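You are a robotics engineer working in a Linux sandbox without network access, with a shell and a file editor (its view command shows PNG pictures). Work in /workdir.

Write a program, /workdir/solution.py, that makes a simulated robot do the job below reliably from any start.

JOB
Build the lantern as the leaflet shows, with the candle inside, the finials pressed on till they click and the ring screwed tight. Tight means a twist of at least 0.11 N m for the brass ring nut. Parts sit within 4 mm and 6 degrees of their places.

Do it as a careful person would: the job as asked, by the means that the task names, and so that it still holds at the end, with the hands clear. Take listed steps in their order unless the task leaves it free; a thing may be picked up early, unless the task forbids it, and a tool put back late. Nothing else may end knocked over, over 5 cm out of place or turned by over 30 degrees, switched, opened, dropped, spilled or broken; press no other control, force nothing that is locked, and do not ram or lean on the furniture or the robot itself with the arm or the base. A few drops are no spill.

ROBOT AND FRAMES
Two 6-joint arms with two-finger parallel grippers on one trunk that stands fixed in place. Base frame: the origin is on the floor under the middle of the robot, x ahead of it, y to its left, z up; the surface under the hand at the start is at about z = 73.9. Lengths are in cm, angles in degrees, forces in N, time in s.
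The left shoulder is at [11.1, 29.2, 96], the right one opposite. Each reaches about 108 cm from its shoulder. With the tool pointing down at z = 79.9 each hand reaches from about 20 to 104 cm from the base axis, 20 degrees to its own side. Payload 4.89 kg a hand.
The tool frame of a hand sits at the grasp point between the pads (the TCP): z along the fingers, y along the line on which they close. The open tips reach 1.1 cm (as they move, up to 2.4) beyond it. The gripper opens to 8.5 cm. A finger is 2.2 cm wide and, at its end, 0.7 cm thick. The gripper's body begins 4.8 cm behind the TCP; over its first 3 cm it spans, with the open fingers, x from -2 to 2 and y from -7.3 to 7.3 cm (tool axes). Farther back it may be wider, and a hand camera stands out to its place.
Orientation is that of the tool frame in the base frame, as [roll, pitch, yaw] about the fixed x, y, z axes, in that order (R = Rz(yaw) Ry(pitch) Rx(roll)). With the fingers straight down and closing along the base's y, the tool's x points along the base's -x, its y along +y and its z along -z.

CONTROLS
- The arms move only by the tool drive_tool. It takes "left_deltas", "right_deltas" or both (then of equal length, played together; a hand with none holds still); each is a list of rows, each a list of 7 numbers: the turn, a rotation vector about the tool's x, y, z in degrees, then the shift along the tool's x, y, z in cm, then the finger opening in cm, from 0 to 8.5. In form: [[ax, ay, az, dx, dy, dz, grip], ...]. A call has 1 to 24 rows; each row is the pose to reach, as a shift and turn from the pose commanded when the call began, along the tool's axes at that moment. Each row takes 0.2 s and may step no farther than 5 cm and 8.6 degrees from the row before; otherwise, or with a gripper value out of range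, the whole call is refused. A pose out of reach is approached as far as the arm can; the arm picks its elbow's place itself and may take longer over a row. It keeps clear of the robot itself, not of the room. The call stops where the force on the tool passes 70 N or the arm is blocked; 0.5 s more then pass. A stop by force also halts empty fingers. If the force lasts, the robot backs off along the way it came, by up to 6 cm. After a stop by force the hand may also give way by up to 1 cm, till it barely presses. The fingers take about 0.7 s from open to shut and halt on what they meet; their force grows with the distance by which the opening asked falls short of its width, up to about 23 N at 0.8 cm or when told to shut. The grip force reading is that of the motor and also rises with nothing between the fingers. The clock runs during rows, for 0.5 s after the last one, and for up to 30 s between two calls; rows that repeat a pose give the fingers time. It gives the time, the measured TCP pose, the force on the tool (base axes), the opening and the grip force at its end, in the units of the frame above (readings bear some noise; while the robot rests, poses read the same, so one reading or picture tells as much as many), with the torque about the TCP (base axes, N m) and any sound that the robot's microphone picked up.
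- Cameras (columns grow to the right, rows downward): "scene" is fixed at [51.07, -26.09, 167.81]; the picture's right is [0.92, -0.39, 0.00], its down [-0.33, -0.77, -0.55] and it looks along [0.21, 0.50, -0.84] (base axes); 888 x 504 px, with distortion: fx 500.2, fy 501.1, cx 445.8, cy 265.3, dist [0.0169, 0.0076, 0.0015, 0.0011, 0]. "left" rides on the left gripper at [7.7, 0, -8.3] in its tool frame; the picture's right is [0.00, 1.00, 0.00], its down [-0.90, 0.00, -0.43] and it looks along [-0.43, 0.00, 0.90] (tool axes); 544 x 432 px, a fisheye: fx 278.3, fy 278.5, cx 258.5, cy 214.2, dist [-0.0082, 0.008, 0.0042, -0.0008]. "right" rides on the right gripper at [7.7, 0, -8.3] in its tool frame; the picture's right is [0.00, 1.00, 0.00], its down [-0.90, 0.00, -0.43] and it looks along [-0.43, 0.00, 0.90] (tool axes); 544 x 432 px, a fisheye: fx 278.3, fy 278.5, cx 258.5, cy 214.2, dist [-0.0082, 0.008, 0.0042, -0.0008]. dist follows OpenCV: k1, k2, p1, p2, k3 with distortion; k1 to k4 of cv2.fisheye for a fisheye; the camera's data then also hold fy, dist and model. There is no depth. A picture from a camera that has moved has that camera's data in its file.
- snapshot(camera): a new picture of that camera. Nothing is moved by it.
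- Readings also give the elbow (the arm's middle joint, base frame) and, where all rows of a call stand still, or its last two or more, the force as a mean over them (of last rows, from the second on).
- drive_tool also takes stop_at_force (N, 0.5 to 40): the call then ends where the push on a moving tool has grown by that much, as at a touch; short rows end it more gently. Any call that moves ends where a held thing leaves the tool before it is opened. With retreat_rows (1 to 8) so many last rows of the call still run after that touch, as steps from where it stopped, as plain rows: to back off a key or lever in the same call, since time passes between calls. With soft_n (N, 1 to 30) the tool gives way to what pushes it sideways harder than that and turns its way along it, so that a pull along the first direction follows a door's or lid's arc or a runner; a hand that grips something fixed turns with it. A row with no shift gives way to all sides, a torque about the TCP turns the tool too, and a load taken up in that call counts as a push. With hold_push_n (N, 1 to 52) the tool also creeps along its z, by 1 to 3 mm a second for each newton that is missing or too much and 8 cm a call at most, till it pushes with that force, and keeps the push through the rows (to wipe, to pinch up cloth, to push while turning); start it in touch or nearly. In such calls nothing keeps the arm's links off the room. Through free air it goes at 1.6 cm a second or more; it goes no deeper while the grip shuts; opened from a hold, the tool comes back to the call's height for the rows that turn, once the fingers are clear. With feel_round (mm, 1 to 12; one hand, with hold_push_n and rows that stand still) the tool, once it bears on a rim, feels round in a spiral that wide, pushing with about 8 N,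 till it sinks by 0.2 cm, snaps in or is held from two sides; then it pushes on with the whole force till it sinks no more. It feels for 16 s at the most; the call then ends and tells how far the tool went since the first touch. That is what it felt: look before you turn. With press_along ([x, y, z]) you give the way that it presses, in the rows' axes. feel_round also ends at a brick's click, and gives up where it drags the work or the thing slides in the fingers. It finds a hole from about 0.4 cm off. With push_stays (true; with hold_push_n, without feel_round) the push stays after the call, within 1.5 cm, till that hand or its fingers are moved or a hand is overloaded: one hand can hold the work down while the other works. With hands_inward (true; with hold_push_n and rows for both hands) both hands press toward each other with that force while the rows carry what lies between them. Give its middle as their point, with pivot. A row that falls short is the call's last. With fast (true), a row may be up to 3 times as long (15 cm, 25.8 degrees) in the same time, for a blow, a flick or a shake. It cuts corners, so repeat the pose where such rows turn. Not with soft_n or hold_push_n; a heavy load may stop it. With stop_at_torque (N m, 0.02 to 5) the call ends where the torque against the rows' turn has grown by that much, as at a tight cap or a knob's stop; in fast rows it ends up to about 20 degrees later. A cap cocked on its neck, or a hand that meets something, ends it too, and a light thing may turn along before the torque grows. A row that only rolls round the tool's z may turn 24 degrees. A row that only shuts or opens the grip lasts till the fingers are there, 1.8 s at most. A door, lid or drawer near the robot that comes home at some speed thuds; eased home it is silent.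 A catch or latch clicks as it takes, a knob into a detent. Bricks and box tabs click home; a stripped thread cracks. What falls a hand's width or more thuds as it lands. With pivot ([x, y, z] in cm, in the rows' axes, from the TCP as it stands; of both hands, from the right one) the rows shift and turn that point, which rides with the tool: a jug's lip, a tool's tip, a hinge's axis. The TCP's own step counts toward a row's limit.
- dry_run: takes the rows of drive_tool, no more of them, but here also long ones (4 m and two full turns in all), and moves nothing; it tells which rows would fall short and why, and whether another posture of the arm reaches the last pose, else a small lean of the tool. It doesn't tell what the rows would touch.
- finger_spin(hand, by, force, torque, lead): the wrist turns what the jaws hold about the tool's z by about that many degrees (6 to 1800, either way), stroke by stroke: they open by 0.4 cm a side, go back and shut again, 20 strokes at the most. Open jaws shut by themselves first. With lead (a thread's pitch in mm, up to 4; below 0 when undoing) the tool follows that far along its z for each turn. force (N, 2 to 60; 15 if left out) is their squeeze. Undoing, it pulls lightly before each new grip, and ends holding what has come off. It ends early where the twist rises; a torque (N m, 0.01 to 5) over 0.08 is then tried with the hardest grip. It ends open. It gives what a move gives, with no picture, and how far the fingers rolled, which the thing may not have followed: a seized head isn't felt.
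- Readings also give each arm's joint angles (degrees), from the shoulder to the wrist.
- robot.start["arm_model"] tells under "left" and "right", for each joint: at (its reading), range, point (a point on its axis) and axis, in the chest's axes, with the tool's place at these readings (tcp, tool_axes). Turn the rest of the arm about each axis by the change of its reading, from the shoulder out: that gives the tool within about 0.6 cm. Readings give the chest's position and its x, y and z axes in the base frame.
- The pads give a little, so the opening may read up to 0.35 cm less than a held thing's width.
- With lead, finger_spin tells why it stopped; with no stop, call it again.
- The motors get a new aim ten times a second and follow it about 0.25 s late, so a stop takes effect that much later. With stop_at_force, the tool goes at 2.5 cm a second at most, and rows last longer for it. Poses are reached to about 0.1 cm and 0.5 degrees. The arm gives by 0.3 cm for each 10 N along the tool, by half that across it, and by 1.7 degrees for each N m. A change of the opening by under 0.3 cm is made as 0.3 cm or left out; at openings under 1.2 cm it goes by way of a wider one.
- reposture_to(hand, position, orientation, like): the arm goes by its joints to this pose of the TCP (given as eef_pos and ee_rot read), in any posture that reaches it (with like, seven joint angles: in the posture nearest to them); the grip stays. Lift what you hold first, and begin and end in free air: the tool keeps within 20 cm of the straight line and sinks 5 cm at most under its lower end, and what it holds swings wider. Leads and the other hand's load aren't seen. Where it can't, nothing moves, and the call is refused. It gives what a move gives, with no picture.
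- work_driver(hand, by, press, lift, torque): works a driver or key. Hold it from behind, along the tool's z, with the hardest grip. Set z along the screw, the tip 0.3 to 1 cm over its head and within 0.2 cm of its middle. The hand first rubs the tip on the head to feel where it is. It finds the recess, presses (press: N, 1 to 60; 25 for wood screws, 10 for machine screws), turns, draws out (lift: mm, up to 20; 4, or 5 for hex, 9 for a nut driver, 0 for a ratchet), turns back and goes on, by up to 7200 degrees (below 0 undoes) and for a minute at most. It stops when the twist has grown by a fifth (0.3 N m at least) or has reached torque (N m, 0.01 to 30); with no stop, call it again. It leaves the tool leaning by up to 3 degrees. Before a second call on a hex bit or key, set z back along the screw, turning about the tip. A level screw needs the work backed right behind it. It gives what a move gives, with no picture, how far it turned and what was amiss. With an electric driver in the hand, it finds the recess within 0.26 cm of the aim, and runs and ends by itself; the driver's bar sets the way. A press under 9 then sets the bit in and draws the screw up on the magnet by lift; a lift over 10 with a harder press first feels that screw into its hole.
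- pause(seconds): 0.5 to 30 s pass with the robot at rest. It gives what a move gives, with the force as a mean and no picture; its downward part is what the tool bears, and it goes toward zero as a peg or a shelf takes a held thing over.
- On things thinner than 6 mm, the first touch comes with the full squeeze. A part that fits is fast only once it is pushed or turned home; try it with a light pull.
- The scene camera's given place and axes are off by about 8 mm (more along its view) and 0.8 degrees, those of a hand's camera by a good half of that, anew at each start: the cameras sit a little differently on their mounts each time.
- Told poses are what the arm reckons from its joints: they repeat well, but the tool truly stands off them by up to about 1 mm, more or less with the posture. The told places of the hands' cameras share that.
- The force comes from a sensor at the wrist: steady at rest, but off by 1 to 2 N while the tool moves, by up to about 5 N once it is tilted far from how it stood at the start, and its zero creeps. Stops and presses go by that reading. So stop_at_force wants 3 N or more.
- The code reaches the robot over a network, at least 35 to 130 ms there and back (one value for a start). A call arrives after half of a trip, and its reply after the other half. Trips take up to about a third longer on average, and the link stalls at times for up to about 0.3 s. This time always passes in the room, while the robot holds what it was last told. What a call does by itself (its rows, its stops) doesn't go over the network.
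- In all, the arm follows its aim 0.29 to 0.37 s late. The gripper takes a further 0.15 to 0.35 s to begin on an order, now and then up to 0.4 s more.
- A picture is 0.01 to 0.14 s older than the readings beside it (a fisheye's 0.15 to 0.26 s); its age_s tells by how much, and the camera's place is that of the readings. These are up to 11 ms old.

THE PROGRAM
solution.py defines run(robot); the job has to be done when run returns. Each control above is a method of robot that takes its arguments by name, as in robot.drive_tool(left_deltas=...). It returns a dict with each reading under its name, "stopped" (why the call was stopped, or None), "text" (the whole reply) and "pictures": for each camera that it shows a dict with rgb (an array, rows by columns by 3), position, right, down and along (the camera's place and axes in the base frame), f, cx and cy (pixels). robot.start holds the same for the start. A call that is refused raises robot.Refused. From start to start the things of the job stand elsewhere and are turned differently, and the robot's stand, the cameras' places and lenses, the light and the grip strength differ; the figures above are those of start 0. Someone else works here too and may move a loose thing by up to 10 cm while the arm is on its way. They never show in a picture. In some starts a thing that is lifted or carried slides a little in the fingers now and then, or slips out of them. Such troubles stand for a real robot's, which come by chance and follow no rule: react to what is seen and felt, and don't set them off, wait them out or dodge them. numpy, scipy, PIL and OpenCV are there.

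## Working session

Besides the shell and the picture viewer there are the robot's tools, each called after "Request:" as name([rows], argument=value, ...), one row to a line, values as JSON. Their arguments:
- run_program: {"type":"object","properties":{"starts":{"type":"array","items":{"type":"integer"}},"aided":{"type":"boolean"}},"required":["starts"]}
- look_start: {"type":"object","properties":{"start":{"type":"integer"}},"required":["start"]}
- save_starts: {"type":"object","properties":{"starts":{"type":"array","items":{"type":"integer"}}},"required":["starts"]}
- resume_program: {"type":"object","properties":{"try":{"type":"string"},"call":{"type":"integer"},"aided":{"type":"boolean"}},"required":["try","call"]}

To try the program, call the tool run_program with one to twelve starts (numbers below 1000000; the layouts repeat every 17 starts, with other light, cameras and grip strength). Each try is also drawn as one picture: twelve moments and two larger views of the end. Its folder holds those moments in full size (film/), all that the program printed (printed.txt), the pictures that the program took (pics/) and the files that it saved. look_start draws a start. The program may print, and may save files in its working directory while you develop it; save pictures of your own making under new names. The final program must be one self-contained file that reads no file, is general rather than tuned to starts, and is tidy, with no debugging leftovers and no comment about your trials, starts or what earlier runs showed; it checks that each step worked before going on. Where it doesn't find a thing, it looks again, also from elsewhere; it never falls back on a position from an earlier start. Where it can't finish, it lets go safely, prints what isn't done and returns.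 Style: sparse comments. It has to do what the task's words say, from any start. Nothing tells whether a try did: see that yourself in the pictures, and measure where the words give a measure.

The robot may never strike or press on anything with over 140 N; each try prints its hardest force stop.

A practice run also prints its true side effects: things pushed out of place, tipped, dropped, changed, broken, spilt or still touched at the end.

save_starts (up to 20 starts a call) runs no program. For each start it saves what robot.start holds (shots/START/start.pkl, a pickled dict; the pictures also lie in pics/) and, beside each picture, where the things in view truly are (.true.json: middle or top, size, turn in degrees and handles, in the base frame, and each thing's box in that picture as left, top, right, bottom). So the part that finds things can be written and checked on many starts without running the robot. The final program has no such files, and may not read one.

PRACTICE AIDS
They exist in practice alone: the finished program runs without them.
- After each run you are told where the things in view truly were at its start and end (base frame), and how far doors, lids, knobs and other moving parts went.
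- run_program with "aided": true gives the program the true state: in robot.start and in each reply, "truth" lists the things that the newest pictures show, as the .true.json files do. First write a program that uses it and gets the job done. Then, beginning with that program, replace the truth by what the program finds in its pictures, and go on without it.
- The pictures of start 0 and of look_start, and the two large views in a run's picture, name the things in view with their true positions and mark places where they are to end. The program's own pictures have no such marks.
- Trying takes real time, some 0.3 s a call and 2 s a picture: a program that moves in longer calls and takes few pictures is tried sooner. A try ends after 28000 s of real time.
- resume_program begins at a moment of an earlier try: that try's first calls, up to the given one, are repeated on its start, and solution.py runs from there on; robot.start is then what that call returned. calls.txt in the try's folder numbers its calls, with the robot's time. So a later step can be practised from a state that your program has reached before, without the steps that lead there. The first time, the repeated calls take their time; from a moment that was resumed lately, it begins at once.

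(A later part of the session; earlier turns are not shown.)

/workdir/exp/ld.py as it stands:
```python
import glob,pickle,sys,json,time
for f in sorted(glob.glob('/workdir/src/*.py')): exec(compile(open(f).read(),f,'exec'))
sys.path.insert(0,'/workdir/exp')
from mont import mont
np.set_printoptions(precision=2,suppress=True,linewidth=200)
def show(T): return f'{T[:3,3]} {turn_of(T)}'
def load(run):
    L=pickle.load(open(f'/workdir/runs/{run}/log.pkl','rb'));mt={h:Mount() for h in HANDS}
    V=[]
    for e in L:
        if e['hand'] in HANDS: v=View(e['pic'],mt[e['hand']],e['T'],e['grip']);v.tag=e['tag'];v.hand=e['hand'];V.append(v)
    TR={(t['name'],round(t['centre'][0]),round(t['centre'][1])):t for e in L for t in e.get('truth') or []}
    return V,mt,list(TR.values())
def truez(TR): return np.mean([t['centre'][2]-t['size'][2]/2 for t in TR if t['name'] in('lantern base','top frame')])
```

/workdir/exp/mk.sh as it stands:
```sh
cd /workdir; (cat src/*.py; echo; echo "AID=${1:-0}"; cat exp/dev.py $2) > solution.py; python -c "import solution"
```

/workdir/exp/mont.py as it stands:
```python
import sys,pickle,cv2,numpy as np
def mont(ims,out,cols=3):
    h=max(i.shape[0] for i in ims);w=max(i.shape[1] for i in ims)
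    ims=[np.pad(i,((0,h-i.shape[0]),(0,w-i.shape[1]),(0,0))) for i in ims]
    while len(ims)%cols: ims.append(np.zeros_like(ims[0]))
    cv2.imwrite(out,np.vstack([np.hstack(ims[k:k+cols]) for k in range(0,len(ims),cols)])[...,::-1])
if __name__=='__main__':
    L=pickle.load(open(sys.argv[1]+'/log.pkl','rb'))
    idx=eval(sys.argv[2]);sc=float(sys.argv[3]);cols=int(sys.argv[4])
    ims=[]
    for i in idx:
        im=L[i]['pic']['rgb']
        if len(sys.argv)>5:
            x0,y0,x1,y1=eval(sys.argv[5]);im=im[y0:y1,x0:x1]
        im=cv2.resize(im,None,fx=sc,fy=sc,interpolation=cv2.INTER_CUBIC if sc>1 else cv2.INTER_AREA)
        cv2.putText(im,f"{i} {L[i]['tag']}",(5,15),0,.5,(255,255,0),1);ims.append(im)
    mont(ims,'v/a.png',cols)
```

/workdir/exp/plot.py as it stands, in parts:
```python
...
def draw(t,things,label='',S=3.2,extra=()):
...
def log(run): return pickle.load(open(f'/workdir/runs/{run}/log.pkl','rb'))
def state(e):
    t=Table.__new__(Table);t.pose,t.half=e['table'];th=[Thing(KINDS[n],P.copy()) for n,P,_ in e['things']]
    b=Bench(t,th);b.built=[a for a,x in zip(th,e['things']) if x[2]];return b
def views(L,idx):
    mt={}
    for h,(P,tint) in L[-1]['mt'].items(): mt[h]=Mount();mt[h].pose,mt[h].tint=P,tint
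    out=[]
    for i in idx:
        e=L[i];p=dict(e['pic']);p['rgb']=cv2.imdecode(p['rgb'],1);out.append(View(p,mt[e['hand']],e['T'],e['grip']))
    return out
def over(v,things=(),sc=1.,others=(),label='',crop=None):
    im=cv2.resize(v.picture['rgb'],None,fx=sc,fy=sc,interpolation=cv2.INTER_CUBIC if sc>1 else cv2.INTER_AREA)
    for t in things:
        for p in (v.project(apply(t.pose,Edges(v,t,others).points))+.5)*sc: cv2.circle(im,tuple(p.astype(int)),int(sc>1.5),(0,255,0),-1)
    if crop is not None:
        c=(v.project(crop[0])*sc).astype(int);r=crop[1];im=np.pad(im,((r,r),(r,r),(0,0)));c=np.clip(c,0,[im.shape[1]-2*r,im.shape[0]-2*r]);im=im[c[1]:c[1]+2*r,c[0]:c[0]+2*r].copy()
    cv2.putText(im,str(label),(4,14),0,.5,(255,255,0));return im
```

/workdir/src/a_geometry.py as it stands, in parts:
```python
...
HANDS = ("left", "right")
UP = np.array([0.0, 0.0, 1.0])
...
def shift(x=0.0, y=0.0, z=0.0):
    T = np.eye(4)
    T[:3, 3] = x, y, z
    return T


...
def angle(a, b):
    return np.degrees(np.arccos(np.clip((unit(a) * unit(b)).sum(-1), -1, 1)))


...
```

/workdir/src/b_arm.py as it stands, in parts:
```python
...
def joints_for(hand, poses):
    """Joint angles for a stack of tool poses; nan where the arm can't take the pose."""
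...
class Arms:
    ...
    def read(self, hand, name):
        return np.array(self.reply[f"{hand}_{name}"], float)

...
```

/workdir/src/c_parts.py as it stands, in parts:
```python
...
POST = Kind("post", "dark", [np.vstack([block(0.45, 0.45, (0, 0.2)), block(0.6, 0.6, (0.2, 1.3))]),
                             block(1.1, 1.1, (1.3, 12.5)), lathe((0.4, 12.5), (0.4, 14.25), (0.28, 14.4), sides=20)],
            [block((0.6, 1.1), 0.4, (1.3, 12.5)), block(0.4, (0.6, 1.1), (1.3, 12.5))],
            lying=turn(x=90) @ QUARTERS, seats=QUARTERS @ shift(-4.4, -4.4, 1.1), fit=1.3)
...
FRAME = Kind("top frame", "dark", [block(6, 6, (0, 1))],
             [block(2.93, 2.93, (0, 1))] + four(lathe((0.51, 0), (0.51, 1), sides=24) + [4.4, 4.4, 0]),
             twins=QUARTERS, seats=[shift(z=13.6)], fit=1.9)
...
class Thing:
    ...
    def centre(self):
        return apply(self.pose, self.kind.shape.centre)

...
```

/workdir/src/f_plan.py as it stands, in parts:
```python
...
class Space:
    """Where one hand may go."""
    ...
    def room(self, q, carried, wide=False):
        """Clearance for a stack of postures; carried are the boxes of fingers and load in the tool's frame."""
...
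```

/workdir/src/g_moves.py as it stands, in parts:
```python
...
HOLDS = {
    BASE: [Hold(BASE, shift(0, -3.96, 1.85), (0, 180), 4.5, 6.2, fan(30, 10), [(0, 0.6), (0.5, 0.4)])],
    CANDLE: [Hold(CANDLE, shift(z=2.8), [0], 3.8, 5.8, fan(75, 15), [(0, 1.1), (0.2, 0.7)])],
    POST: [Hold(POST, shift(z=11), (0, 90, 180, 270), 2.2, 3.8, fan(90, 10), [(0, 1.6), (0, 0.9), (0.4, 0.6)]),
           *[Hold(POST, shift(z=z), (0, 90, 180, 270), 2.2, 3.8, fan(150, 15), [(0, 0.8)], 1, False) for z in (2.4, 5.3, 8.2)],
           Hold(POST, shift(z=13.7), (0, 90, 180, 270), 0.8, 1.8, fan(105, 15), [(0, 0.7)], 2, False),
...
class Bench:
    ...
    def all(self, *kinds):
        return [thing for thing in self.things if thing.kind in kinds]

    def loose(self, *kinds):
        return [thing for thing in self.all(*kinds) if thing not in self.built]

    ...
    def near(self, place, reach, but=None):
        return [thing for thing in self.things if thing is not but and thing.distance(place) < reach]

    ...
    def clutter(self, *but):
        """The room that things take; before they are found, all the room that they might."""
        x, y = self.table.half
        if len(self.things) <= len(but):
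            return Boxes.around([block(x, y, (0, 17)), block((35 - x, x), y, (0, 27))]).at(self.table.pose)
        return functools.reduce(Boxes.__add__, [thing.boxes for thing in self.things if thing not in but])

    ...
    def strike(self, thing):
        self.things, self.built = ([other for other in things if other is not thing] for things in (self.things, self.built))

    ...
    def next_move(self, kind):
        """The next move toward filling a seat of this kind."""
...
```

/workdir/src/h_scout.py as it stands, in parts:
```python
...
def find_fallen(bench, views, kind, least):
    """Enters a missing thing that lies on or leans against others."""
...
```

```bash
cd /workdir && cat exp/plot.py | head -60; python - <<'E'
exec(open('/workdir/exp/plot.py').read())
ims=[]
for s in (19,20,21,25):
    L=log(f'035_start{s}');n=len(L)
    idx=[n-5,n-3,n-1]
    for i,v in zip(idx,views(L,idx)): ims.append(over(v,[],1,label=f"{s} {i}"))
mont(ims,'v/a.png',3)
E
```

```text
exec(open('/workdir/exp/ld.py').read())
KINDS={k.name:k for k in (BASE,LEAFLET,*RACKS,*STEPS)}
def world(s):
    F=pickle.load(open('/workdir/exp/found.pkl','rb'))[s]
    t=Table.__new__(Table);t.pose,t.half=F['table']
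    return t,[Thing(KINDS[n],P) for n,P in F['things']]
def draw(t,things,label='',S=3.2,extra=()):
    im=np.full((int(105*S),int(200*S),3),255,np.uint8)
    px=lambda p:np.c_[(90-p[:,1])*S,(135-p[:,0])*S]
    cv2.fillConvexPoly(im,cv2.convexHull(px(apply(t.pose,block(*t.half,0))).astype(np.int32)),(190,210,240))
    col=dict(dark=(90,40,20),pale=(220,170,60),white=(255,255,255),brass=(255,0,0),oak=(150,120,80))
    for a in sorted(things,key=lambda a:a.centre[2]):
        im[paint(im.shape[:2],a.kind,lambda c:px(apply(a.pose,c)))>0]=col[a.kind.colour]
    for a in extra: cv2.polylines(im,[cv2.convexHull(px(apply(a.pose,a.kind.shape.corners)).astype(np.int32))],True,(0,160,0),1)
    for y in(-42,42): cv2.circle(im,tuple(px(np.array([[6,y]]))[0].astype(int)),int(87*S),(0,0,0),1)
    cv2.putText(im,str(label),(5,15),0,.5,(0,0,0));return im
if __name__=='__main__' and sys.argv[0].endswith('plot.py'):
    mont([draw(*world(s),s) for s in pickle.load(open('exp/found.pkl','rb'))],'v/a.png',4)
def log(run): return pickle.load(open(f'/workdir/runs/{run}/log.pkl','rb'))
def state(e):
    t=Table.__new__(Table);t.pose,t.half=e['table'];th=[Thing(KINDS[n],P.copy()) for n,P,_ in e['things']]
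    b=Bench(t,th);b.built=[a for a,x in zip(th,e['things']) if x[2]];return b
def views(L,idx):
    mt={}
    for h,(P,tint) in L[-1]['mt'].items(): mt[h]=Mount();mt[h].pose,mt[h].tint=P,tint
    out=[]
    for i in idx:
        e=L[i];p=dict(e['pic']);p['rgb']=cv2.imdecode(p['rgb'],1);out.append(View(p,mt[e['hand']],e['T'],e['grip']))
    return out
def over(v,things=(),sc=1.,others=(),label='',crop=None):
    im=cv2.resize(v.picture['rgb'],None,fx=sc,fy=sc,interpolation=cv2.INTER_CUBIC if sc>1 else cv2.INTER_AREA)
    for t in things:
        for p in (v.project(apply(t.pose,Edges(v,t,others).points))+.5)*sc: cv2.circle(im,tuple(p.astype(int)),int(sc>1.5),(0,255,0),-1)
    if crop is not None:
        c=(v.project(crop[0])*sc).astype(int);r=crop[1];im=np.pad(im,((r,r),(r,r),(0,0)));c=np.clip(c,0,[im.shape[1]-2*r,im.shape[0]-2*r]);im=im[c[1]:c[1]+2*r,c[0]:c[0]+2*r].copy()
    cv2.putText(im,str(label),(4,14),0,.5,(255,255,0));return im
```

View /workdir/v/a.png

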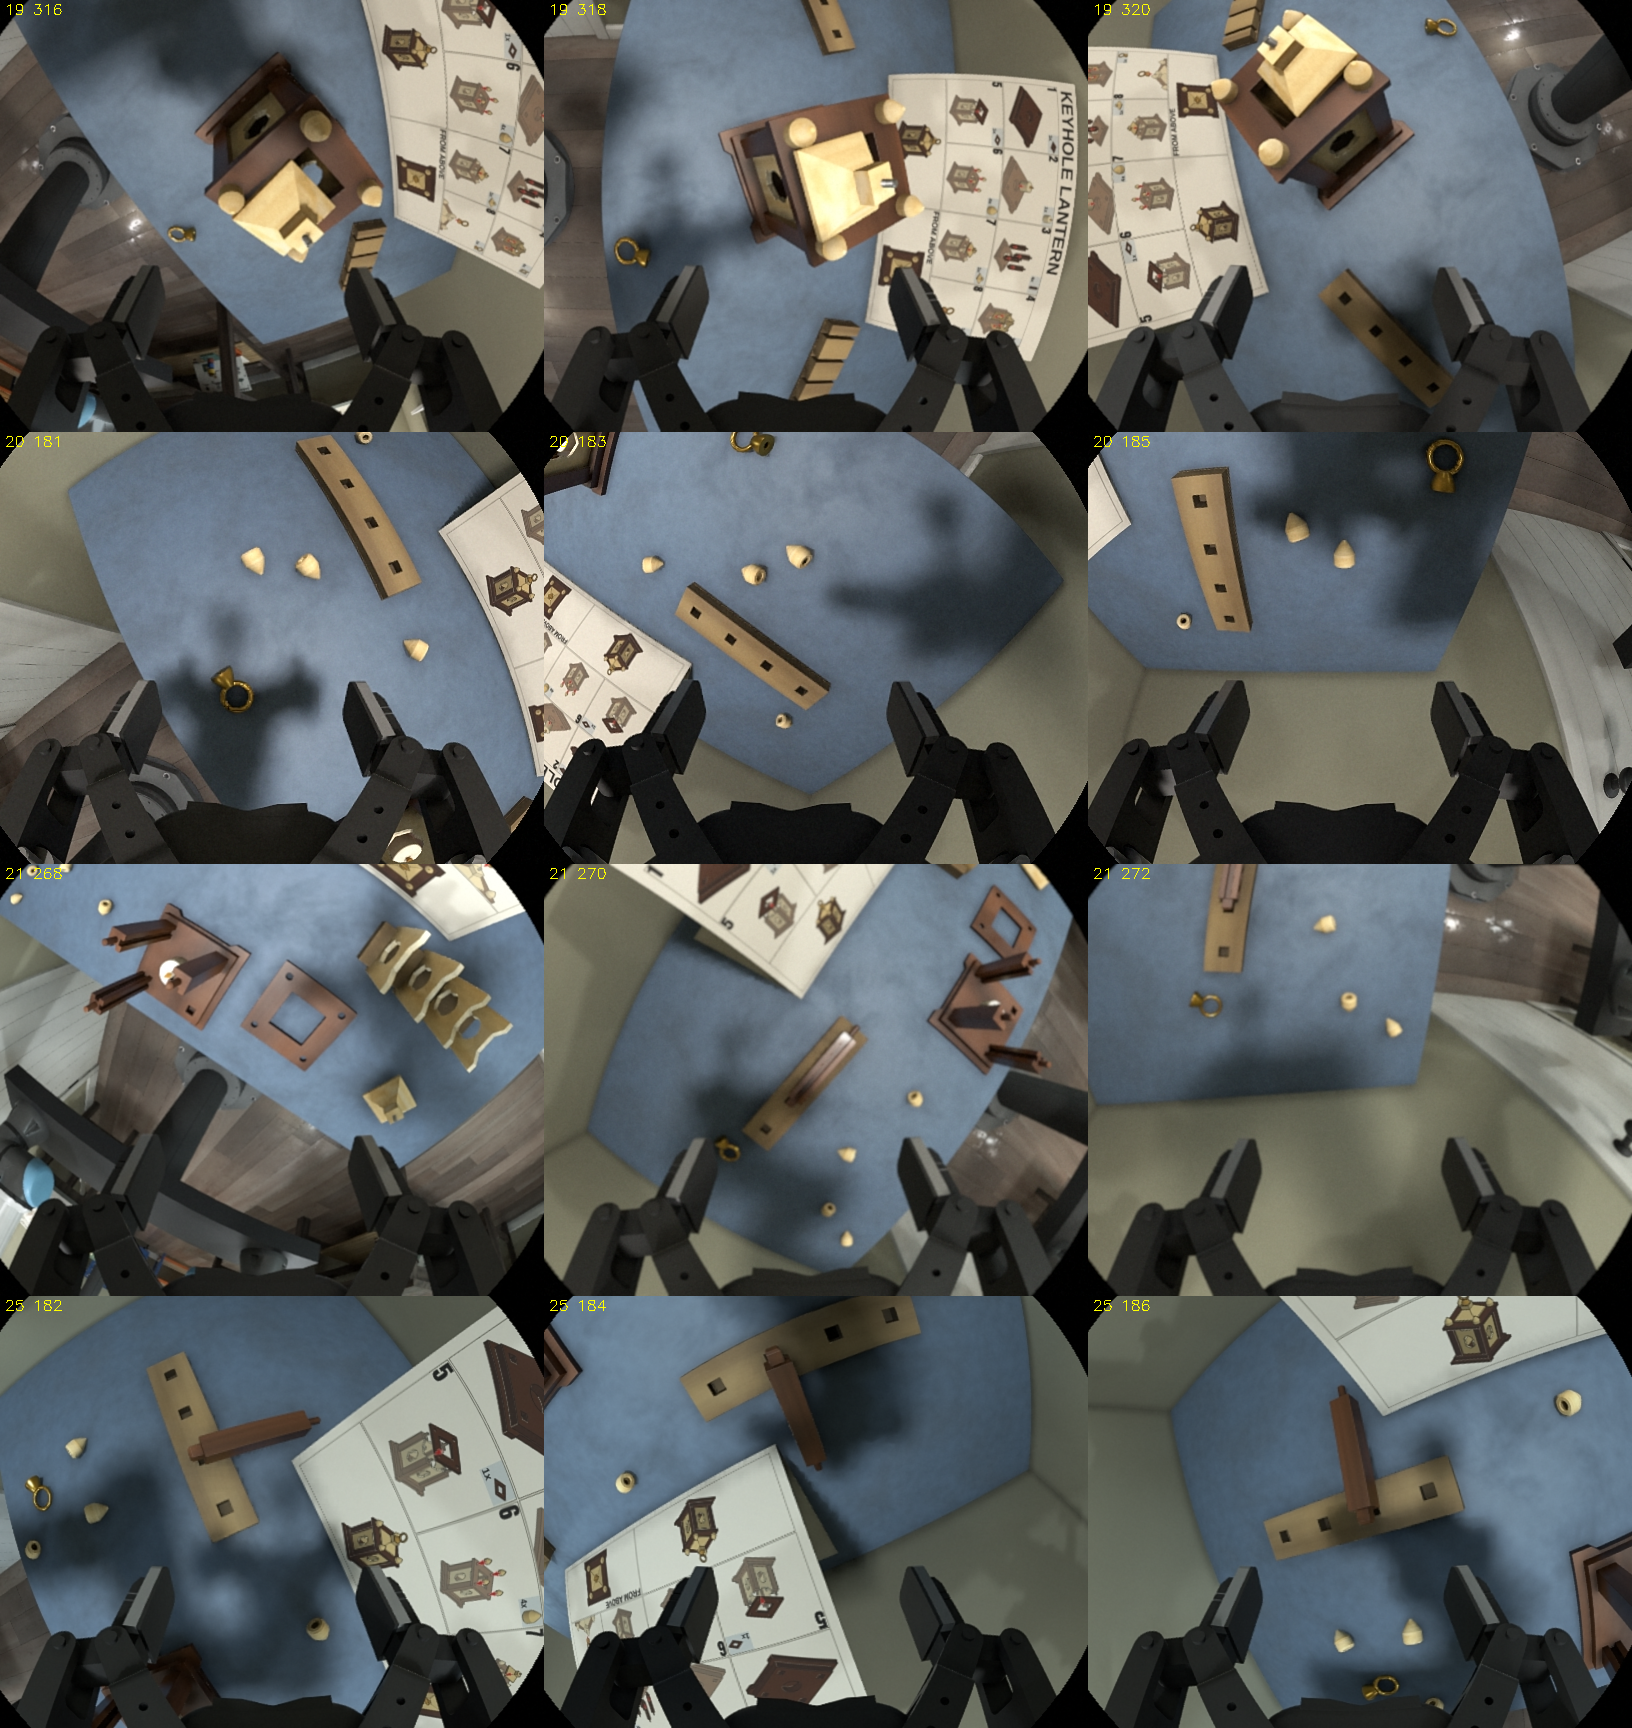

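```bash
cd /workdir && sh exp/mk.sh 0 && cat exp/dev.py | cut -c1-260 && cat exp/ld.py | cut -c1-200
```

```text
import pickle, time, traceback, sys
LOG=[];TRUTH={}
np.set_printoptions(precision=2,suppress=True,linewidth=200)
def _sh(T): return f'{T[:3,3]}{turn_of(T).round(1)}'
def _wrap(cls,name,after=None,before=None):
    old=getattr(cls,name)
    def new(s,*a,**k):
        c=before(s,*a,**k) if before else None
        r=old(s,*a,**k)
        if after: after(s,r,c,*a,**k)
        return r
    setattr(cls,name,new)
def _state(s): return dict(things=[(t.kind.name,t.pose.copy(),t in s.bench.built) for t in s.bench.things],table=(s.bench.table.pose.copy(),s.bench.table.half),mt={h:(m.pose.copy(),m.tint) for h,m in s.mounts.items()},load={h:(s.bench.things.index(m.part),m.gr
class _Robot:
    def __init__(s,r): s.r=r;s.n=0;s.start=r.start;s.Refused=r.Refused;s.truth=None
    def __getattr__(s,k):
        def f(**kw):
            r=getattr(s.r,k)(**kw);s.n+=1
            if k=='snapshot':
                s.truth=r.get('truth')
                for t in s.truth or []: TRUTH[t['name'],round(t['centre'][0]/2),round(t['centre'][1]/2)]=t
            return r
        return f
def _snap(s,v,c,hand):
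    tag=sys._getframe(2).f_code.co_name;p=dict(v.picture);p['rgb']=cv2.imencode('.png',p['rgb'])[1]
    LOG.append(dict(tag=tag,hand=hand,pic=p,T=v.tool,grip=v.opening,truth=s.robot.truth,call=s.robot.n,**_state(s)))
    if tag!='look': print(f'  #{len(LOG)-1}',end='')
_wrap(Scout,'snap',_snap)
def _drive(s,r,c,hand,poses,rest=0,**k):
    if k and (r or k.get('stop_at_force') not in(4,6)) or s.reply.get('heard'): print(f"   c{s.robot.n} {','.join(x[5:12]+str(v) for x,v in k.items())} {'STOP' if r else ''} d{s.tool(hand)[:3,3]-poses[-1][:3,3]} z{s.tool(hand)[2,3]:.2f} F{s.read(hand,'wrist_fo
_wrap(Arms,'drive',_drive)
_wrap(Builder,'pick',lambda s,r,c,m:r or print('  replan'),lambda s,m:print(f"\nMOVE t{s.reply['time_s']} c{s.robot.n} {m.part.kind.name} {m.hand} cost {m.cost:.1f} lean {angle((m.part.pose@m.twin@m.grip)[:3,2],-UP):.0f}/{angle((m.goal@m.grip)[:3,2],-UP):.0f} 
_fit=fit;MER=[];FITS=[]
def fit(*a,**k): r=_fit(*a,**k);MER.append(np.round(r,2));FITS.append(a[1]);return r
_wrap(Builder,'check_place',lambda s,r,c,v,p:print('  place',p.centre-c[0],gap(p.pose,c[1])[1].round(1),MER[-1]),lambda s,v,p:(p.centre,p.pose))
_wrap(Builder,'check_grip',lambda s,r,c,v,h:print('  grip',_sh(shift(z=-1.8)@inv(s.load[h].grip)@c@shift(z=1.8)),MER[-1]),lambda s,v,h:s.load[h].grip)
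_wrap(Builder,'check_seat',lambda s,r,c,v,g:print('  lantern',g.pose[:3,3]-c[0][:3,3],gap(g.pose,c[0])[1].round(1),max(MER[c[1]]),MER[-1].min()),lambda s,v,g:(g.pose,len(MER)))
def _aid(s,r,c):
    for p in s.bench.all(POST):
        x=[t for t in TRUTH.values() if t['name']=='grooved post' and norm(t['centre']-p.centre)<2]
        if x: p.pose=p.pose@QUARTERS[round(wrap(x[0]['yaw']-bearing(p.pose[:3,0]))/90)%4]
_seated=seated
def seated(v,p,o):
    r=_seated(v,p,o);q=FITS[-1][0].pose;print('  seated',r,MER[-1],q[:3,3]-p.pose[:3,3],gap(q,p.pose)[1].round(1));return r
_wrap(Scout,'search',lambda s,r,c,*a,**k:print('SEARCHED',s.reply['time_s'],len(LOG),'missing',[k.name for k in s.bench.missing()]))
_wrap(Bench,'rehearse',lambda s,r,c,site:print('site',site[:2,3].round(),round(r)))
_wrap(Spot,'rate',lambda s,r,c,t,*a:r>.5 and len(s.views)>1 and print('  rate',t.kind.name,t.centre.round(1),t.pose[:3,2],round(r,2)))
_wrap(Spot,'identify',lambda s,r,c,*a:r[0]>.4 and len(LOG)>16 and print('  ident',r[1].kind.name,r[1].centre.round(1),r[1].pose[2,2].round(1),round(r[0],2)))
_run=run
def run(robot):
    if 'truth' in robot.start: pass
    try: _run(_Robot(robot))
    except Exception: traceback.print_exc(file=sys.stdout)
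    print('END cpu',round(time.process_time()))
    pickle.dump(LOG,open('log.pkl','wb'));print(' '*3000)
_wrap(Builder,'feel_grip',lambda s,r,c,v,h,g:print('  felt',s.tool(h)[:3,:3]@(inv(s.load[h].grip)@c)[:3,3]),lambda s,v,h,g:s.load[h].grip)
_wrap(Builder,'build',lambda s,r,c:print('FINISHED',s.undone(),s.reply['time_s']))
import glob,pickle,sys,json,time
for f in sorted(glob.glob('/workdir/src/*.py')): exec(compile(open(f).read(),f,'exec'))
sys.path.insert(0,'/workdir/exp')
from mont import mont
np.set_printoptions(precision=2,suppress=True,linewidth=200)
def show(T): return f'{T[:3,3]} {turn_of(T)}'
def load(run):
    L=pickle.load(open(f'/workdir/runs/{run}/log.pkl','rb'));mt={h:Mount() for h in HANDS}
    V=[]
    for e in L:
        if e['hand'] in HANDS: v=View(e['pic'],mt[e['hand']],e['T'],e['grip']);v.tag=e['tag'];v.hand=e['hand'];V.append(v)
    TR={(t['name'],round(t['centre'][0]),round(t['centre'][1])):t for e in L for t in e.get('truth') or []}
    return V,mt,list(TR.values())
def truez(TR): return np.mean([t['centre'][2]-t['size'][2]/2 for t in TR if t['name'] in('lantern base','top frame')])
```

```bash
cd /workdir && cat > exp/t33.py <<'E'
exec(open('/workdir/exp/plot.py').read())
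def why(b,part,pose=None,seat=False):
    pose=part.pose if pose is None else pose;kind=part.kind
    for hand in HANDS:
        sp=Space(hand,b.table,b.clutter(part))
        for n,hold in enumerate(HOLDS[kind]):
            tools=pose@kind.twins@hold.poses[:,None]
            lean,skew=angle(tools[...,:3,2],-UP),abs(tools[...,2,1]);ok=(lean<105)&(skew<.3)
            out=[(lean<105).sum(),ok.sum()];T=tools[ok]
            for h in (0,5,1.5):
                if not len(T): break
                q=joints_for(hand,shift(z=h)@T);r=sp.room(q,hold.boxes);out+=[f'|{np.isfinite(q[:,0]).sum()}',(r>-.5).sum(),r.max().round(1)];T=T[r>-.5]
            print(hand,n,*out)
def fallen(run,kind,idx):
    L=log(run);b=state(L[idx[-1]]);V=views(L,idx)
    for t in b.loose(kind): 
        if t.upset: b.strike(t)
    n=len(b.things);find_fallen(b,V,kind,.4)
    return b,V,(b.things[-1] if len(b.things)>n else None)
if __name__=='__main__' and sys.argv[0].endswith('t33.py'):
  ims=[]
  for run,kind,idx in (('035_start20',FRAME,range(-10,-5)),('035_start25',POST,range(-5,0))):
    b,V,p=fallen(run,kind,list(idx));print(p.pose);why(b,p)
    ims+=[draw(b.table,b.things,S=2.72)]+[over(v,[p],1,b.near(p.centre,20,p)) for v in V[:2]]
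  mont(ims,'v/a.png',3)
E
python exp/t33.py
```

```text
[[ 0.64  0.77  0.03 72.74]
 [-0.39  0.36 -0.85 -3.85]
 [-0.67  0.53  0.53 80.91]
 [ 0.    0.    0.    1.  ]]
left 0 280 0
right 0 280 0
[[-0.16 -0.2   0.97 88.68]
 [-0.99  0.02 -0.16 27.94]
 [ 0.01 -0.98 -0.2  77.16]
 [ 0.    0.    0.    1.  ]]
left 0 232 80 |0 0 -9.0
left 1 51 17 |6 6 0.2 |5 5 1.0 |5 5 1.0
left 2 54 18 |4 4 0.4 |4 4 1.0 |4 4 1.0
left 3 60 20 |4 4 0.4 |4 4 1.0 |4 4 1.0
left 4 40 14 |0 0 -9.0
left 5 46 18 |11 7 0.8 |7 7 1.0 |7 7 1.0
right 0 232 80 |0 0 -9.0
right 1 51 17 |0 0 -9.0
right 2 54 18 |0 0 -9.0
right 3 60 20 |0 0 -9.0
right 4 40 14 |0 0 -9.0
right 5 46 18 |0 0 -9.0
```

View /workdir/v/a.png

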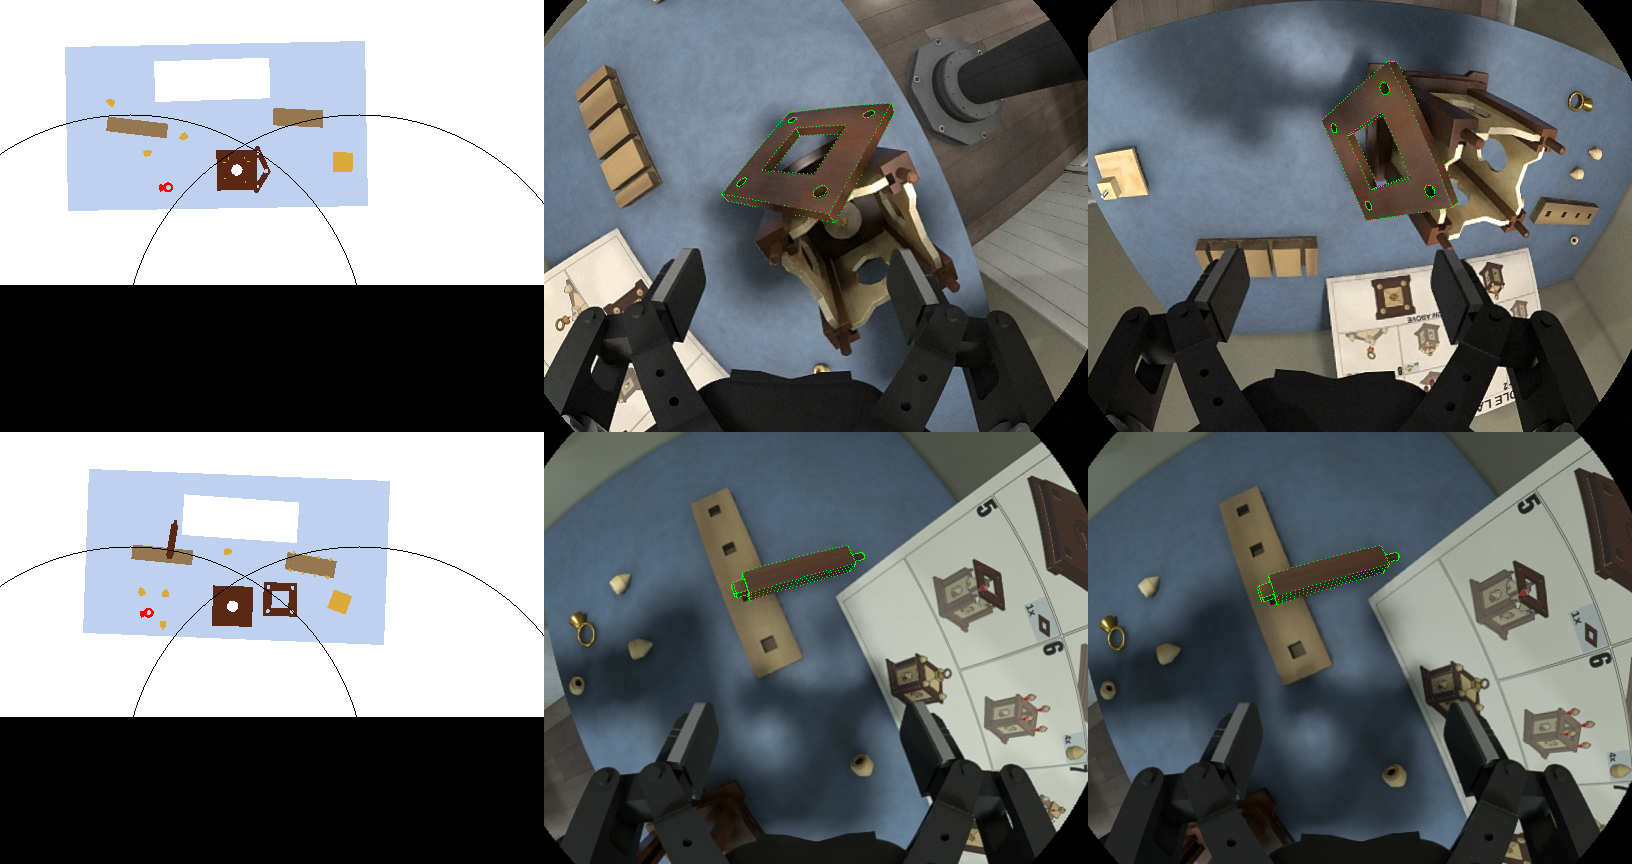

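```bash
cd /workdir && sed -n '22,75p' runs/035_start25/printed.txt | cut -c1-170; python - <<'E'
import sys
exec(open('/workdir/exp/t33.py').read())
b,V,p=fallen('035_start25',POST,list(range(-5,0)))
print([(t.kind.name,t.centre.round(1)) for t in b.all(POST)],len(b.built))
t=time.time();m=b.next_move(POST);print(m.cost,time.time()-t,m.goal)
E
```

```text
MOVE t170.5 c73 post left cost 3.5 lean 0/0 [90. 28. 81.]->[76.  9. 75.] 
  #25  place [ 0.05  0.08 -0.02] 0.7 [0.78]
  FORCED post [ 88.  28. 106.]
Setback: forced drop.
  #26  grip [0.01 0.02 0.09][ 0.1  0.1 -0. ] [0.18]
  lantern [ 0.01 -0.02 -0.01] 0.0 0.89 0.0
   c86 at_forc4 STOP d[0.04 0.01 1.9 ] z87.67 F[1. 1. 3.] M0.01 w4.6 
  ident post [94.8 27.4 74.8] 0.0 0.78
  ident post [97.4 26.5 74.8] 0.0 0.63
  rate post [95.8 26.7 76.4] [ 0.92 -0.17 -0.34] 0.59
  rate post [95.6 26.8 75.9] [ 0.97 -0.16 -0.21] 0.77
  rate post [95.6 26.7 76. ] [ 0.96 -0.16 -0.21] 0.74
  rate post [95.6 26.8 75.9] [ 0.96 -0.16 -0.21] 0.6
  rate post [95.6 26.7 76. ] [ 0.96 -0.16 -0.21] 0.58
SEARCHED 261.1 42 missing []

MOVE t261.1 c120 post left cost 3.5 lean 0/0 [89. 22. 81.]->[76.  9. 75.] 
  #42  place [ 0.04  0.   -0.01] 0.1 [0.76]
  #43  grip [-0.    0.05 -0.07][ 0.2 -0.2  0. ] [0.82]
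  lantern [ 0.01 -0.03  0.  ] 0.2 0.69 0.63
   c131 at_forc4 STOP d[ 0.07 -0.02  0.4 ] z86.60 F[-1.  0.  1.] M0.03 w2.2 
  #44  seated True [0.62] [0.   0.04 0.01] 0.3

MOVE t286.8 c134 post left cost 3.5 lean 0/0 [90. 33. 81.]->[75.  0. 75.] 
  #45  place [-0.08  0.07 -0.02] 0.3 [0.73]
  #46  grip [-0.01  0.03 -0.08][ 0.2 -0.5  0. ] [0.46]
  lantern [-0.03  0.09  0.02] 0.0 0.93 0.8
   c145 at_forc4 STOP d[-0.   -0.01  0.32] z86.52 F[-0.  0.  0.] M0.03 w2.2 
  #47  seated True [0.7] [ 0.04 -0.02 -0.02] 0.3

MOVE t313.6 c148 post left cost 3.9 lean 0/0 [91. 39. 81.]->[67.  9. 75.] 
  #48  place [ 0.11 -0.12  0.  ] 0.1 [0.84]
  #49  grip [-0.03  0.05 -0.18][ 0.5 -0.4 -0. ] [0.83]
  lantern [ 0.12 -0.1  -0.01] 0.0 0.87 0.8
   c159 at_forc4 STOP d[0.02 0.01 0.44] z86.54 F[-0.  0.  0.] M0.02 w2.2 
  #50  seated True [0.64] [ 0.    0.03 -0.04] 0.2
Setback: no post is found that can be brought to its place.
  rate panel [ 87.5 -17.2  79.8] [ 0. -0.  1.] 0.81
  rate panel [ 86.6 -21.7  79.8] [-0.   -0.01  1.  ] 0.8
  rate panel [ 85.8 -26.3  79.8] [ 0. -0.  1.] 0.84
  rate panel [ 85.  -30.8  79.8] [ 0. -0.  1.] 0.82
  ident top frame [ 73.7 -12.8  74.2] 1.0 0.8
  ident roof [ 72.7 -34.7  76.8] 1.0 0.95
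  ident post [95.7 26.9 74.8] -0.0 0.67
  ident ring nut [68.6 36.1 74.5] -0.2 0.83
  ident finial [64.  30.2 74.6] -0.4 1.32
  ident finial [76.8 38.2 74.6] -0.4 1.17
  ident finial [91.1  6.1 74.6] -0.4 1.37
  ident finial [76.2 29.2 74.6] -0.4 1.08
  ident post [97.6 26.5 74.8] -0.0 0.62
  rate post [95.6 26.7 76.6] [ 0.96 -0.14 -0.25] 0.51
  rate post [95.6 26.8 75.9] [ 0.96 -0.16 -0.21] 0.61
  rate post [95.6 26.6 76.1] [ 0.96 -0.16 -0.21] 0.55
[('post', array([66.9,  9.2, 82. ])), ('post', array([75.4,  0.1, 82. ])), ('post', array([75.7,  8.9, 82. ])), ('post', array([95.6, 26.8, 75.7]))] 4Traceback (most recent call last):
  File "<stdin>", line 5, in <module>
  File "/workdir/src/g_moves.py", line 191, in next_move
    raise Failed(f"no {kind.name} is found that can be brought to its place")
Failed: no post is found that can be brought to its place
```

```bash
cd /workdir && cat exp/s.py; for r in 025 030 031 032 033 034; do echo == $r; python exp/s.py $r 150; done; grep -h -i -B1 -A1 "left the tool" runs/03*/calls.txt | cut -c1-200 | head -10
```

```text
import sys,re,glob
for d in sorted(glob.glob(f'/workdir/runs/{sys.argv[1]}_*'),key=lambda s:int(s.split('start')[1])):
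    t=open(d+'/printed.txt').read();out=[]
    for m in t.split('\nMOVE ')[1:]:
        w=m.split();n=m.count(' grip [');rel='relay' in m.split('\n')[0]
        k={'post':'P','panel':'N','top':'F','finial':'f','ring':'R','roof':'O','candle':'C','base':'B'}[w[2]]
        sb=re.findall(r'Setback: (.*)\.',m)
        out.append(k+('~' if rel else '')+(str(n) if n>1 else '')+''.join(f'<{x[-22:]}>' for x in sb[:2])+('!' if 'thud' in m else ''))
    print(d.split('start')[1],' '.join(out)[:int(sys.argv[2]) if len(sys.argv)>2 else 330],'|',*re.findall(r'FINISHED.*|.*not finished.*|\w*Error.*',t),*re.findall(r'MOVE t(\d+)',t)[-1:])
== 025
1 B~<e brought to its place> C P P<st is not where it was> P P<st is not where it was> P<st is not where it was> P<st is not where it was> P<st is not w | 2447
2 C P P P<ped out of the fingers> P P N N<ped out of the fingers> N2 N6 N6 F14<p frame does not go in> F14<p frame does not go in> F14<p frame does not  | 2082
3 C~ B~ C P P P P4<s askew in the fingers> P N N N2 N F f f f6 f~ f14< finial does not go in> f2<not stayed in its seat><e brought to its place> | 902
4 B~ C P P P P N N2 N N F f2 f f3 f~ f O R~ R~ R<the ring went on askew><e brought to its place> R<ut is not where it was><e brought to its place> R<ut  | 2441
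5 O~ B~ C P P P P N9 N2 N6<se is not where it was><ck is not where it was>! N~ N~<el is not where it was><e brought to its place> | 1801
6 F~ B~ C P P P P N2 N N2 N F f<gers missed the finial> f f12 f f~ f O2 R~ R | 858
== 030
1 B~ C P P P P N N N N F<me is not where it was> F<me is not where it was> F<me is not where it was> F<me is not where it was> F<me is not where it was> | FINISHED ['1 x top frame to place', '4 x finial to place', '1 x roof to place', '1 x ring nut to place'] 1785.6 1668
2 C P P P P N N N N F f f~ f4 f~ f f~ f2 O<ped out of the fingers> O R~ R | FINISHED [] 998.7 779
3 C~ B~ C P P P P N N N N F f f f f~ f O R~ R | FINISHED [] 979.8 753
4 B~ C P P P P N N N N F f f f f~ f O R~ R~ R | FINISHED [] 1008.1 763
5 O~ B~ C P P P3 P N N4 N N F f f f8 f~ f O R~ R | FINISHED [] 1113.2 891
7 B~ C P P P P N N N N F<ped out of the fingers> F f f~ f f f~ f f~ f~ f O<ped out of the fingers><e brought to its place> | FINISHED ['1 x roof to place', '1 x ring nut to place'] 1398.0 836
== 031
8 B~ C P P P P N N N2 N F2 f2 f f~ f<a finial did not click><a finial did not click>! | FINISHED ['2 x finial to place', '1 x roof to place', '1 x ring nut to place'] 2451.3 629
9 F~ B~ C P P P P N N N N F f f f f O R~ R | FINISHED [] 983.5 766
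10 F~ B~<se is not where it was> B~ C P P P P N N N N F f f f f O R~ R | FINISHED [] 953.6 738
11 F~<s missed the top frame> F~ B~ C P P P P N N N N F f f f f~ f O R~ R~ R | FINISHED [] 1059.3 843
12 F~ B~ C P P P P N N N N F f f f f~ f O R~ R | FINISHED [] 970.7 749
13 C P P P P N2 N N N F f f~ f f~ f f~ f O R~ R | FINISHED [] 1008.5 787
14 F~ B~ C P P P P N N N N F f f f~ f f~ f O R~ R | FINISHED [] 982.8 770
15 F~ B~ C P P P<ped out of the fingers> P P~<e way for the left arm> P~<e way for the left arm><et there: out of reach> | The lantern is not finished: the left arm did not get there: out of reach. 445
16 B~ C P9<et there: out of reach> P P P P N N N N F f f f f~ f O<ped out of the fingers> O R~ R | FINISHED [] 1115.7 886
17 C~ B~ C P P P P N N N N F f f f f~ f O R~ R~ R | FINISHED [] 1141.2 763
== 032
15  |
== 033
15  |
== 034
15  |
```

```bash
cd /workdir && for r in 025_start2 030_start2 030_start7 031_start15 031_start16 035_start18 035_start19; do echo == $r; grep -B3 -A0 "slipped out" runs/$r/printed.txt | cut -c1-170; done; grep -n -i "left the\|slip" runs/030_start2/calls.txt | head -3;  sed -n '330,345p' runs/030_start2/calls.txt | cut -c1-200
```

```text
== 025_start2

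MOVE t168.9 c77 post left cost 3.5 lean 0/0 [86. 22. 83.]->[77. -8. 76.] 
  #25  place [-0.02  0.01 -0.  ] 0.5 [0.64]
Setback: a part slipped out of the fingers.
--

MOVE t319.8 c157 panel right cost 3.8 lean 0/0 [ 83. -38.  81.]->[81. -7. 77.] 
  #47  place [ 0.03  0.   -0.  ] 0.4 [0.95]
Setback: a part slipped out of the fingers.
--

MOVE t1597.9 c955 top frame left cost 6.5 lean 16/16 [ 68. -25.  75.]->[80. -3. 89.] 
  #278  place [ 0.   -0.02 -0.  ] 0.3 [0.84]
Setback: a part slipped out of the fingers.
--

MOVE t2082.0 c1201 top frame left cost 6.5 lean 16/16 [ 68. -29.  75.]->[80. -3. 89.] 
  #367  place [ 0.01 -0.04 -0.  ] 0.3 [0.85]
Setback: a part slipped out of the fingers.
== 030_start2
MOVE t687.8 c334 roof right cost 4.0 lean 0/0 [ 62. -40.  78.]->[80. -3. 89.] 
  #70  rate roof [ 61.6 -39.8  78. ] [0. 0. 1.] 0.73
  place [-0.08  0.03  0.  ] 2.0 [0.62]
Setback: a part slipped out of the fingers.
== 030_start7
MOVE t419.4 c179 top frame left cost 4.6 lean 0/0 [ 69. -13.  74.]->[77.  0. 87.] 
  #46  rate top frame [ 69.1 -12.8  74.1] [-0.  0.  1.] 0.88
  place [-0.    0.04 -0.  ] 0.0 [0.89]
Setback: a part slipped out of the fingers.
--
MOVE t836.5 c362 roof right cost 3.9 lean 0/0 [ 73. -29.  77.]->[77.  0. 87.] 
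  #80  rate roof [ 73.4 -28.8  76.6] [-0. -0.  1.] 0.79
  place [-0.04 -0.01  0.  ] 0.3 [0.72]
Setback: a part slipped out of the fingers.
== 031_start15

MOVE t271.6 c118 post left cost 4.2 lean 10/10 [90. 29. 82.]->[ 72. -21.  75.] 
  #35  place [-0.03 -0.04  0.01] 0.3 [0.8]
Setback: a part slipped out of the fingers.
== 031_start16

MOVE t796.0 c376 roof left cost 5.7 lean 20/20 [95.  5. 78.]->[76. -8. 89.] 
  #91  place [ 0.19 -0.02  0.  ] 0.2 [0.73]
Setback: a part slipped out of the fingers.
== 035_start18

MOVE t350.1 c165 post right cost 4.2 lean 10/10 [ 96. -22.  81.]->[ 78. -51.  74.] 
  #67  place [ 0.03  0.   -0.01] 0.7 [0.36]
Setback: a part slipped out of the fingers.
== 035_start19

MOVE t613.3 c283 top frame left cost 4.6 lean 0/0 [ 69. -25.  74.]->[80. -3. 87.] 
  #79  place [ 0.02 -0.   -0.  ] 0.3 [0.86]
Setback: a part slipped out of the fingers.
330 680.7 s snapshot
331 681.6 s drive_tool
332 684.4 s drive_tool
333 686.2 s drive_tool
334 687.8 s drive_tool
335 692.1 s drive_tool
336 696.4 s drive_tool
337 696.4 s snapshot
338 697.3 s drive_tool
339 699.9 s drive_tool
340 701.6 s drive_tool
341 703.2 s drive_tool
342 704.8 s drive_tool
343 707.5 s drive_tool
344 709.3 s drive_tool
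345 711.0 s drive_tool
```

```bash
cd /workdir && sed -n '33,75p' runs/035_start21/printed.txt | cut -c1-150; sed -n '/^class Edges/,$p' src/d_vision.py
```

```text
MOVE t205.8 c91 post left cost 3.5 lean 0/0 [90. 42. 81.]->[66. 14. 75.] 
  #27  place [-0.04 -0.05 -0.03] 0.2 [0.77]
  FORCED post [ 88.  42. 107.]
Setback: forced drop.
  #28  grip [0.02 0.01 0.02][ 0.1  0.2 -0. ] [0.18]
  lantern [0.   0.01 0.  ] 0.0 0.94 0.0
  rate post [95.8 12.1 73.7] [ 0.04  1.   -0.01] 0.8
  rate post [95.9 12.8 74.8] [-0.04 -1.    0.01] 0.54
  rate post [95.8 12.6 73.7] [-0.04 -1.    0.01] 0.81
  rate post [95.7 11.8 73.7] [-0.04 -1.    0.01] 0.81
  rate post [95.5 12.4 74.8] [ 0.04  1.   -0.08] 0.58
  rate post [95.9 15.7 73.6] [ 0.04  1.   -0.  ] 0.79
  rate post [95.6 13.6 73.6] [-0.04 -1.   -0.05] 0.68
  rate post [95.5 11.4 74.6] [-0.04 -1.   -0.01] 0.62
  rate post [96.  14.2 73.9] [-0.04 -1.    0.01] 0.79
  rate post [106.   21.7  78.5] [-0.87  0.08  0.49] 0.51
SEARCHED 294.1 46 missing []

MOVE t294.1 c140 post left cost 3.5 lean 0/0 [89. 36. 81.]->[65. 14. 75.] 
  #46  place [-0.09 -0.04 -0.01] 0.2 [0.44]
  #47  grip [ 0.01  0.03 -0.1 ][-0.2  0.1  0. ] [0.12]
Setback: the base is not where it was.
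  #48  grip [-0.02  0.    1.96][ 0.1  0.4 -0. ] [0.23]
  lantern [ 0.06  0.05 -0.01] 0.2 0.95 0.95
  rate post [105.9  21.7  75.3] [ 1.   -0.06 -0.04] 0.53
  ident post [81.8 40.  74.8] 0.0 0.52
  rate post [107.9  21.   73.8] [ 1.   -0.04  0.  ] 0.6
  rate post [107.5  21.1  74.2] [ 1.   -0.06 -0.06] 0.56
  rate post [89.5 35.2 82.4] [-0.19 -0.18  0.97] 0.55
  rate post [89.1 36.  82.5] [-0.12 -0.31  0.94] 0.65
  rate post [89.5 35.7 82.6] [-0.2  -0.25  0.95] 0.5
SEARCHED 447.9 80 missing []

MOVE t447.9 c222 post left cost 4.6 lean 20/0 [89. 36. 83.]->[65. 14. 75.] 
  #80  place [-0.03 -0.04 -0.  ] 0.3 [0.34]
  #81  grip [-0.02 -0.01  0.  ][-0.2 -0.2  0. ] [0.55]
  lantern [0.1  0.   0.04] 0.0 0.94 0.73
   c232 at_forc4 STOP d[-0.06  0.01  1.73] z88.04 F[-0.  0.  2.] M0.02 w2.2 
  #82  grip [0.01 0.02 0.02][ 0.  -0.1 -0. ] [0.54]
  lantern [-0.04 -0.03  0.  ] 0.1 0.94 0.75
   c236 at_forc4 STOP d[ 0.05 -0.    1.7 ] z88.02 F[1. 0. 1.] M0.01 w2.2 
  #83  grip [-0.03  0.01 -0.03][-0.1  0.1  0. ] [0.47]
  lantern [0.01 0.06 0.03] 0.2 0.93 0.73
class Edges:
    """The edges of a thing that should show in a view, and where the picture has them."""

    def __init__(self, view, thing, others=(), silhouette=None):
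        self.view, self.thing, self.silhouette = view, thing, silhouette
        points, steps = thing.kind.shape.outline(apply(inv(thing.pose), view.eye))
        world = apply(thing.pose, points)
        use = np.flatnonzero(view.shows(view.project(world)))
        for other in others:
            if other is not thing:
                use = use[~other.hides(view.eye, world[use])]
        self.points, self.steps = points[use], steps[use]

    def search(self, reach):
        view, pose = self.view, self.thing.pose
        self.world = apply(pose, self.points)
        self.pixels = view.project(self.world)
        along = (view.project(apply(pose, self.points + self.steps / 100)) - self.pixels) * 100
        self.across, self.length = unit(along)[:, ::-1] * [1, -1], np.minimum(norm(along) / 3, 1)
        offsets = np.arange(-reach - 1, reach + 1.1, 0.5)
        probes = self.pixels[:, None] + self.across[:, None] * offsets[:, None]
        profile = np.maximum(sample(view.balanced, probes, cv2.INTER_CUBIC), 0)
        change = profile[:, 2:] - profile[:, :-2]
        slope = norm(change * [0.6, 0.8, 1]) * 116 / (profile.mean((1, 2))[:, None] + 0.003) ** 0.545
        if self.silhouette is not None:
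            outer = sample(self.silhouette, self.pixels + 3 * self.across, cv2.INTER_NEAREST) == 0
            bare = ndimage.gaussian_filter1d(view.on_table(probes) * 100.0, 2)
            slope = (bare[:, 2:] - bare[:, :-2]) * outer[:, None]
        elif self.thing.kind in ROUND:
            # Shading and shadows mislead on round things; their hue against the table does not.
            glare = np.maximum(profile @ [0.25, 0, -0.25], 0).max(1)[:, None, None]
            hue = ndimage.gaussian_filter1d(np.log(profile + glare + 0.003) @ [-0.5, -0.5, 1], 1)
            backed = view.on_table(self.pixels + self.across * (reach + 2))
            slope[backed] = 190 * (hue[:, 2:] - hue[:, :-2])[backed] - 6
        middle = slope[:, 1:-1]
        peaks = (middle >= slope[:, 2:]) & (middle > slope[:, :-2]) & (middle > 6)
        merit = np.sqrt(peaks * abs(middle)) * np.exp(-(offsets[2:-2] / reach) ** 2)
        best = merit.argmax(1)
        before, peak, after = (slope[np.arange(len(best)), best + k] for k in range(3))
        self.miss = offsets[best + 2] + np.clip(0.25 * (before - after) / np.minimum(before - 2 * peak + after, -1e-6), -1, 1)
        self.weight = self.length * peaks.any(1) * np.minimum(peak / 25, 1) ** 2
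        return self

    def rates(self, frame):
        """Pixels across the edges for each cm and degree that the thing moves in a frame."""
        probes = self.view.project(self.world[:, None] + np.eye(3) / 1000) - self.pixels[:, None]
        slope = (probes * self.across[:, None]).sum(-1) * 1000
        return np.c_[slope @ frame[:3, :3], np.radians(np.cross(self.world - frame[:3, 3], slope)) @ frame[:3, :3]]


class Play:
    """Things, or a camera's mount, that may shift and turn together in a frame, by about these cm and degrees."""

    def __init__(self, movers, spread, frame=None):
        self.movers, self.spread, self.total = movers, np.array(spread) + 1e-4, np.zeros(6)
        self.frame = shift(*movers[0].centre) if frame is None else frame

    def rates(self, edges):
        if edges.view.mount in self.movers:
            return -edges.rates(edges.view.pose)
        return edges.rates(self.frame) if edges.thing in self.movers else np.zeros((len(edges.points), 6))

    def move(self, step):
        self.total += step
        for mover in self.movers:
            mover.pose = self.frame @ shift(*step[:3]) @ turn(*step[3:]) @ inv(self.frame) @ mover.pose


def sliding(*things):
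    return Play(things, [1, 1, 0, 0, 0, 0 if things[0].kind.twins is ALL_ROUND and things[0].pose[2, 2] > 0.99 else 20])


def fit(views, things, plays, others=(), reaches=(5, 3, 2, 2), rough=False):
    """Moves what has play till the things' edges lie on those in the pictures; gives how well each thing's do.

    A rough fit goes by the outlines against the table alone."""
    prior = np.hstack([play.spread for play in plays]) ** -2.0
    for count, reach in enumerate(reaches):
        if count % 2 == 0:
            masks = [view.silhouette({*things, *others}) if rough else None for view in views]
            found = [Edges(view, thing, others, mask) for view, mask in zip(views, masks) for thing in things]
        found = [edges.search(reach) for edges in found if len(edges.points) > 5]
        if not found:
            break
        rates = np.vstack([np.hstack([play.rates(edges) for play in plays]) for edges in found])
        miss, weight = np.hstack([e.miss for e in found]), np.hstack([e.weight for e in found])
        total, step = np.hstack([play.total for play in plays]), np.zeros(len(prior))
        for scale in reach * np.array([0.6, 0.45, 0.35, 0.3, 0.25, 0.25]):
            trusted = rates.T * (weight / (1 + ((miss - rates @ step) / scale) ** 2) ** 2)
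            step = np.linalg.solve(trusted @ rates + np.diag(prior), trusted @ miss - prior * total)
        for play, part in zip(plays, step.reshape(-1, 6)):
            play.move(part)
    return [support([edges for edges in found if edges.thing is thing]) for thing in things]


def support(found):
    """The share of the expected edges that is there."""
    found = [edges.search(2) for edges in found if len(edges.points) > 5]
    return sum(e.length @ ((e.weight > 0) & (abs(e.miss) < 1.2)) for e in found) / (sum(e.length.sum() for e in found) + 1)
```

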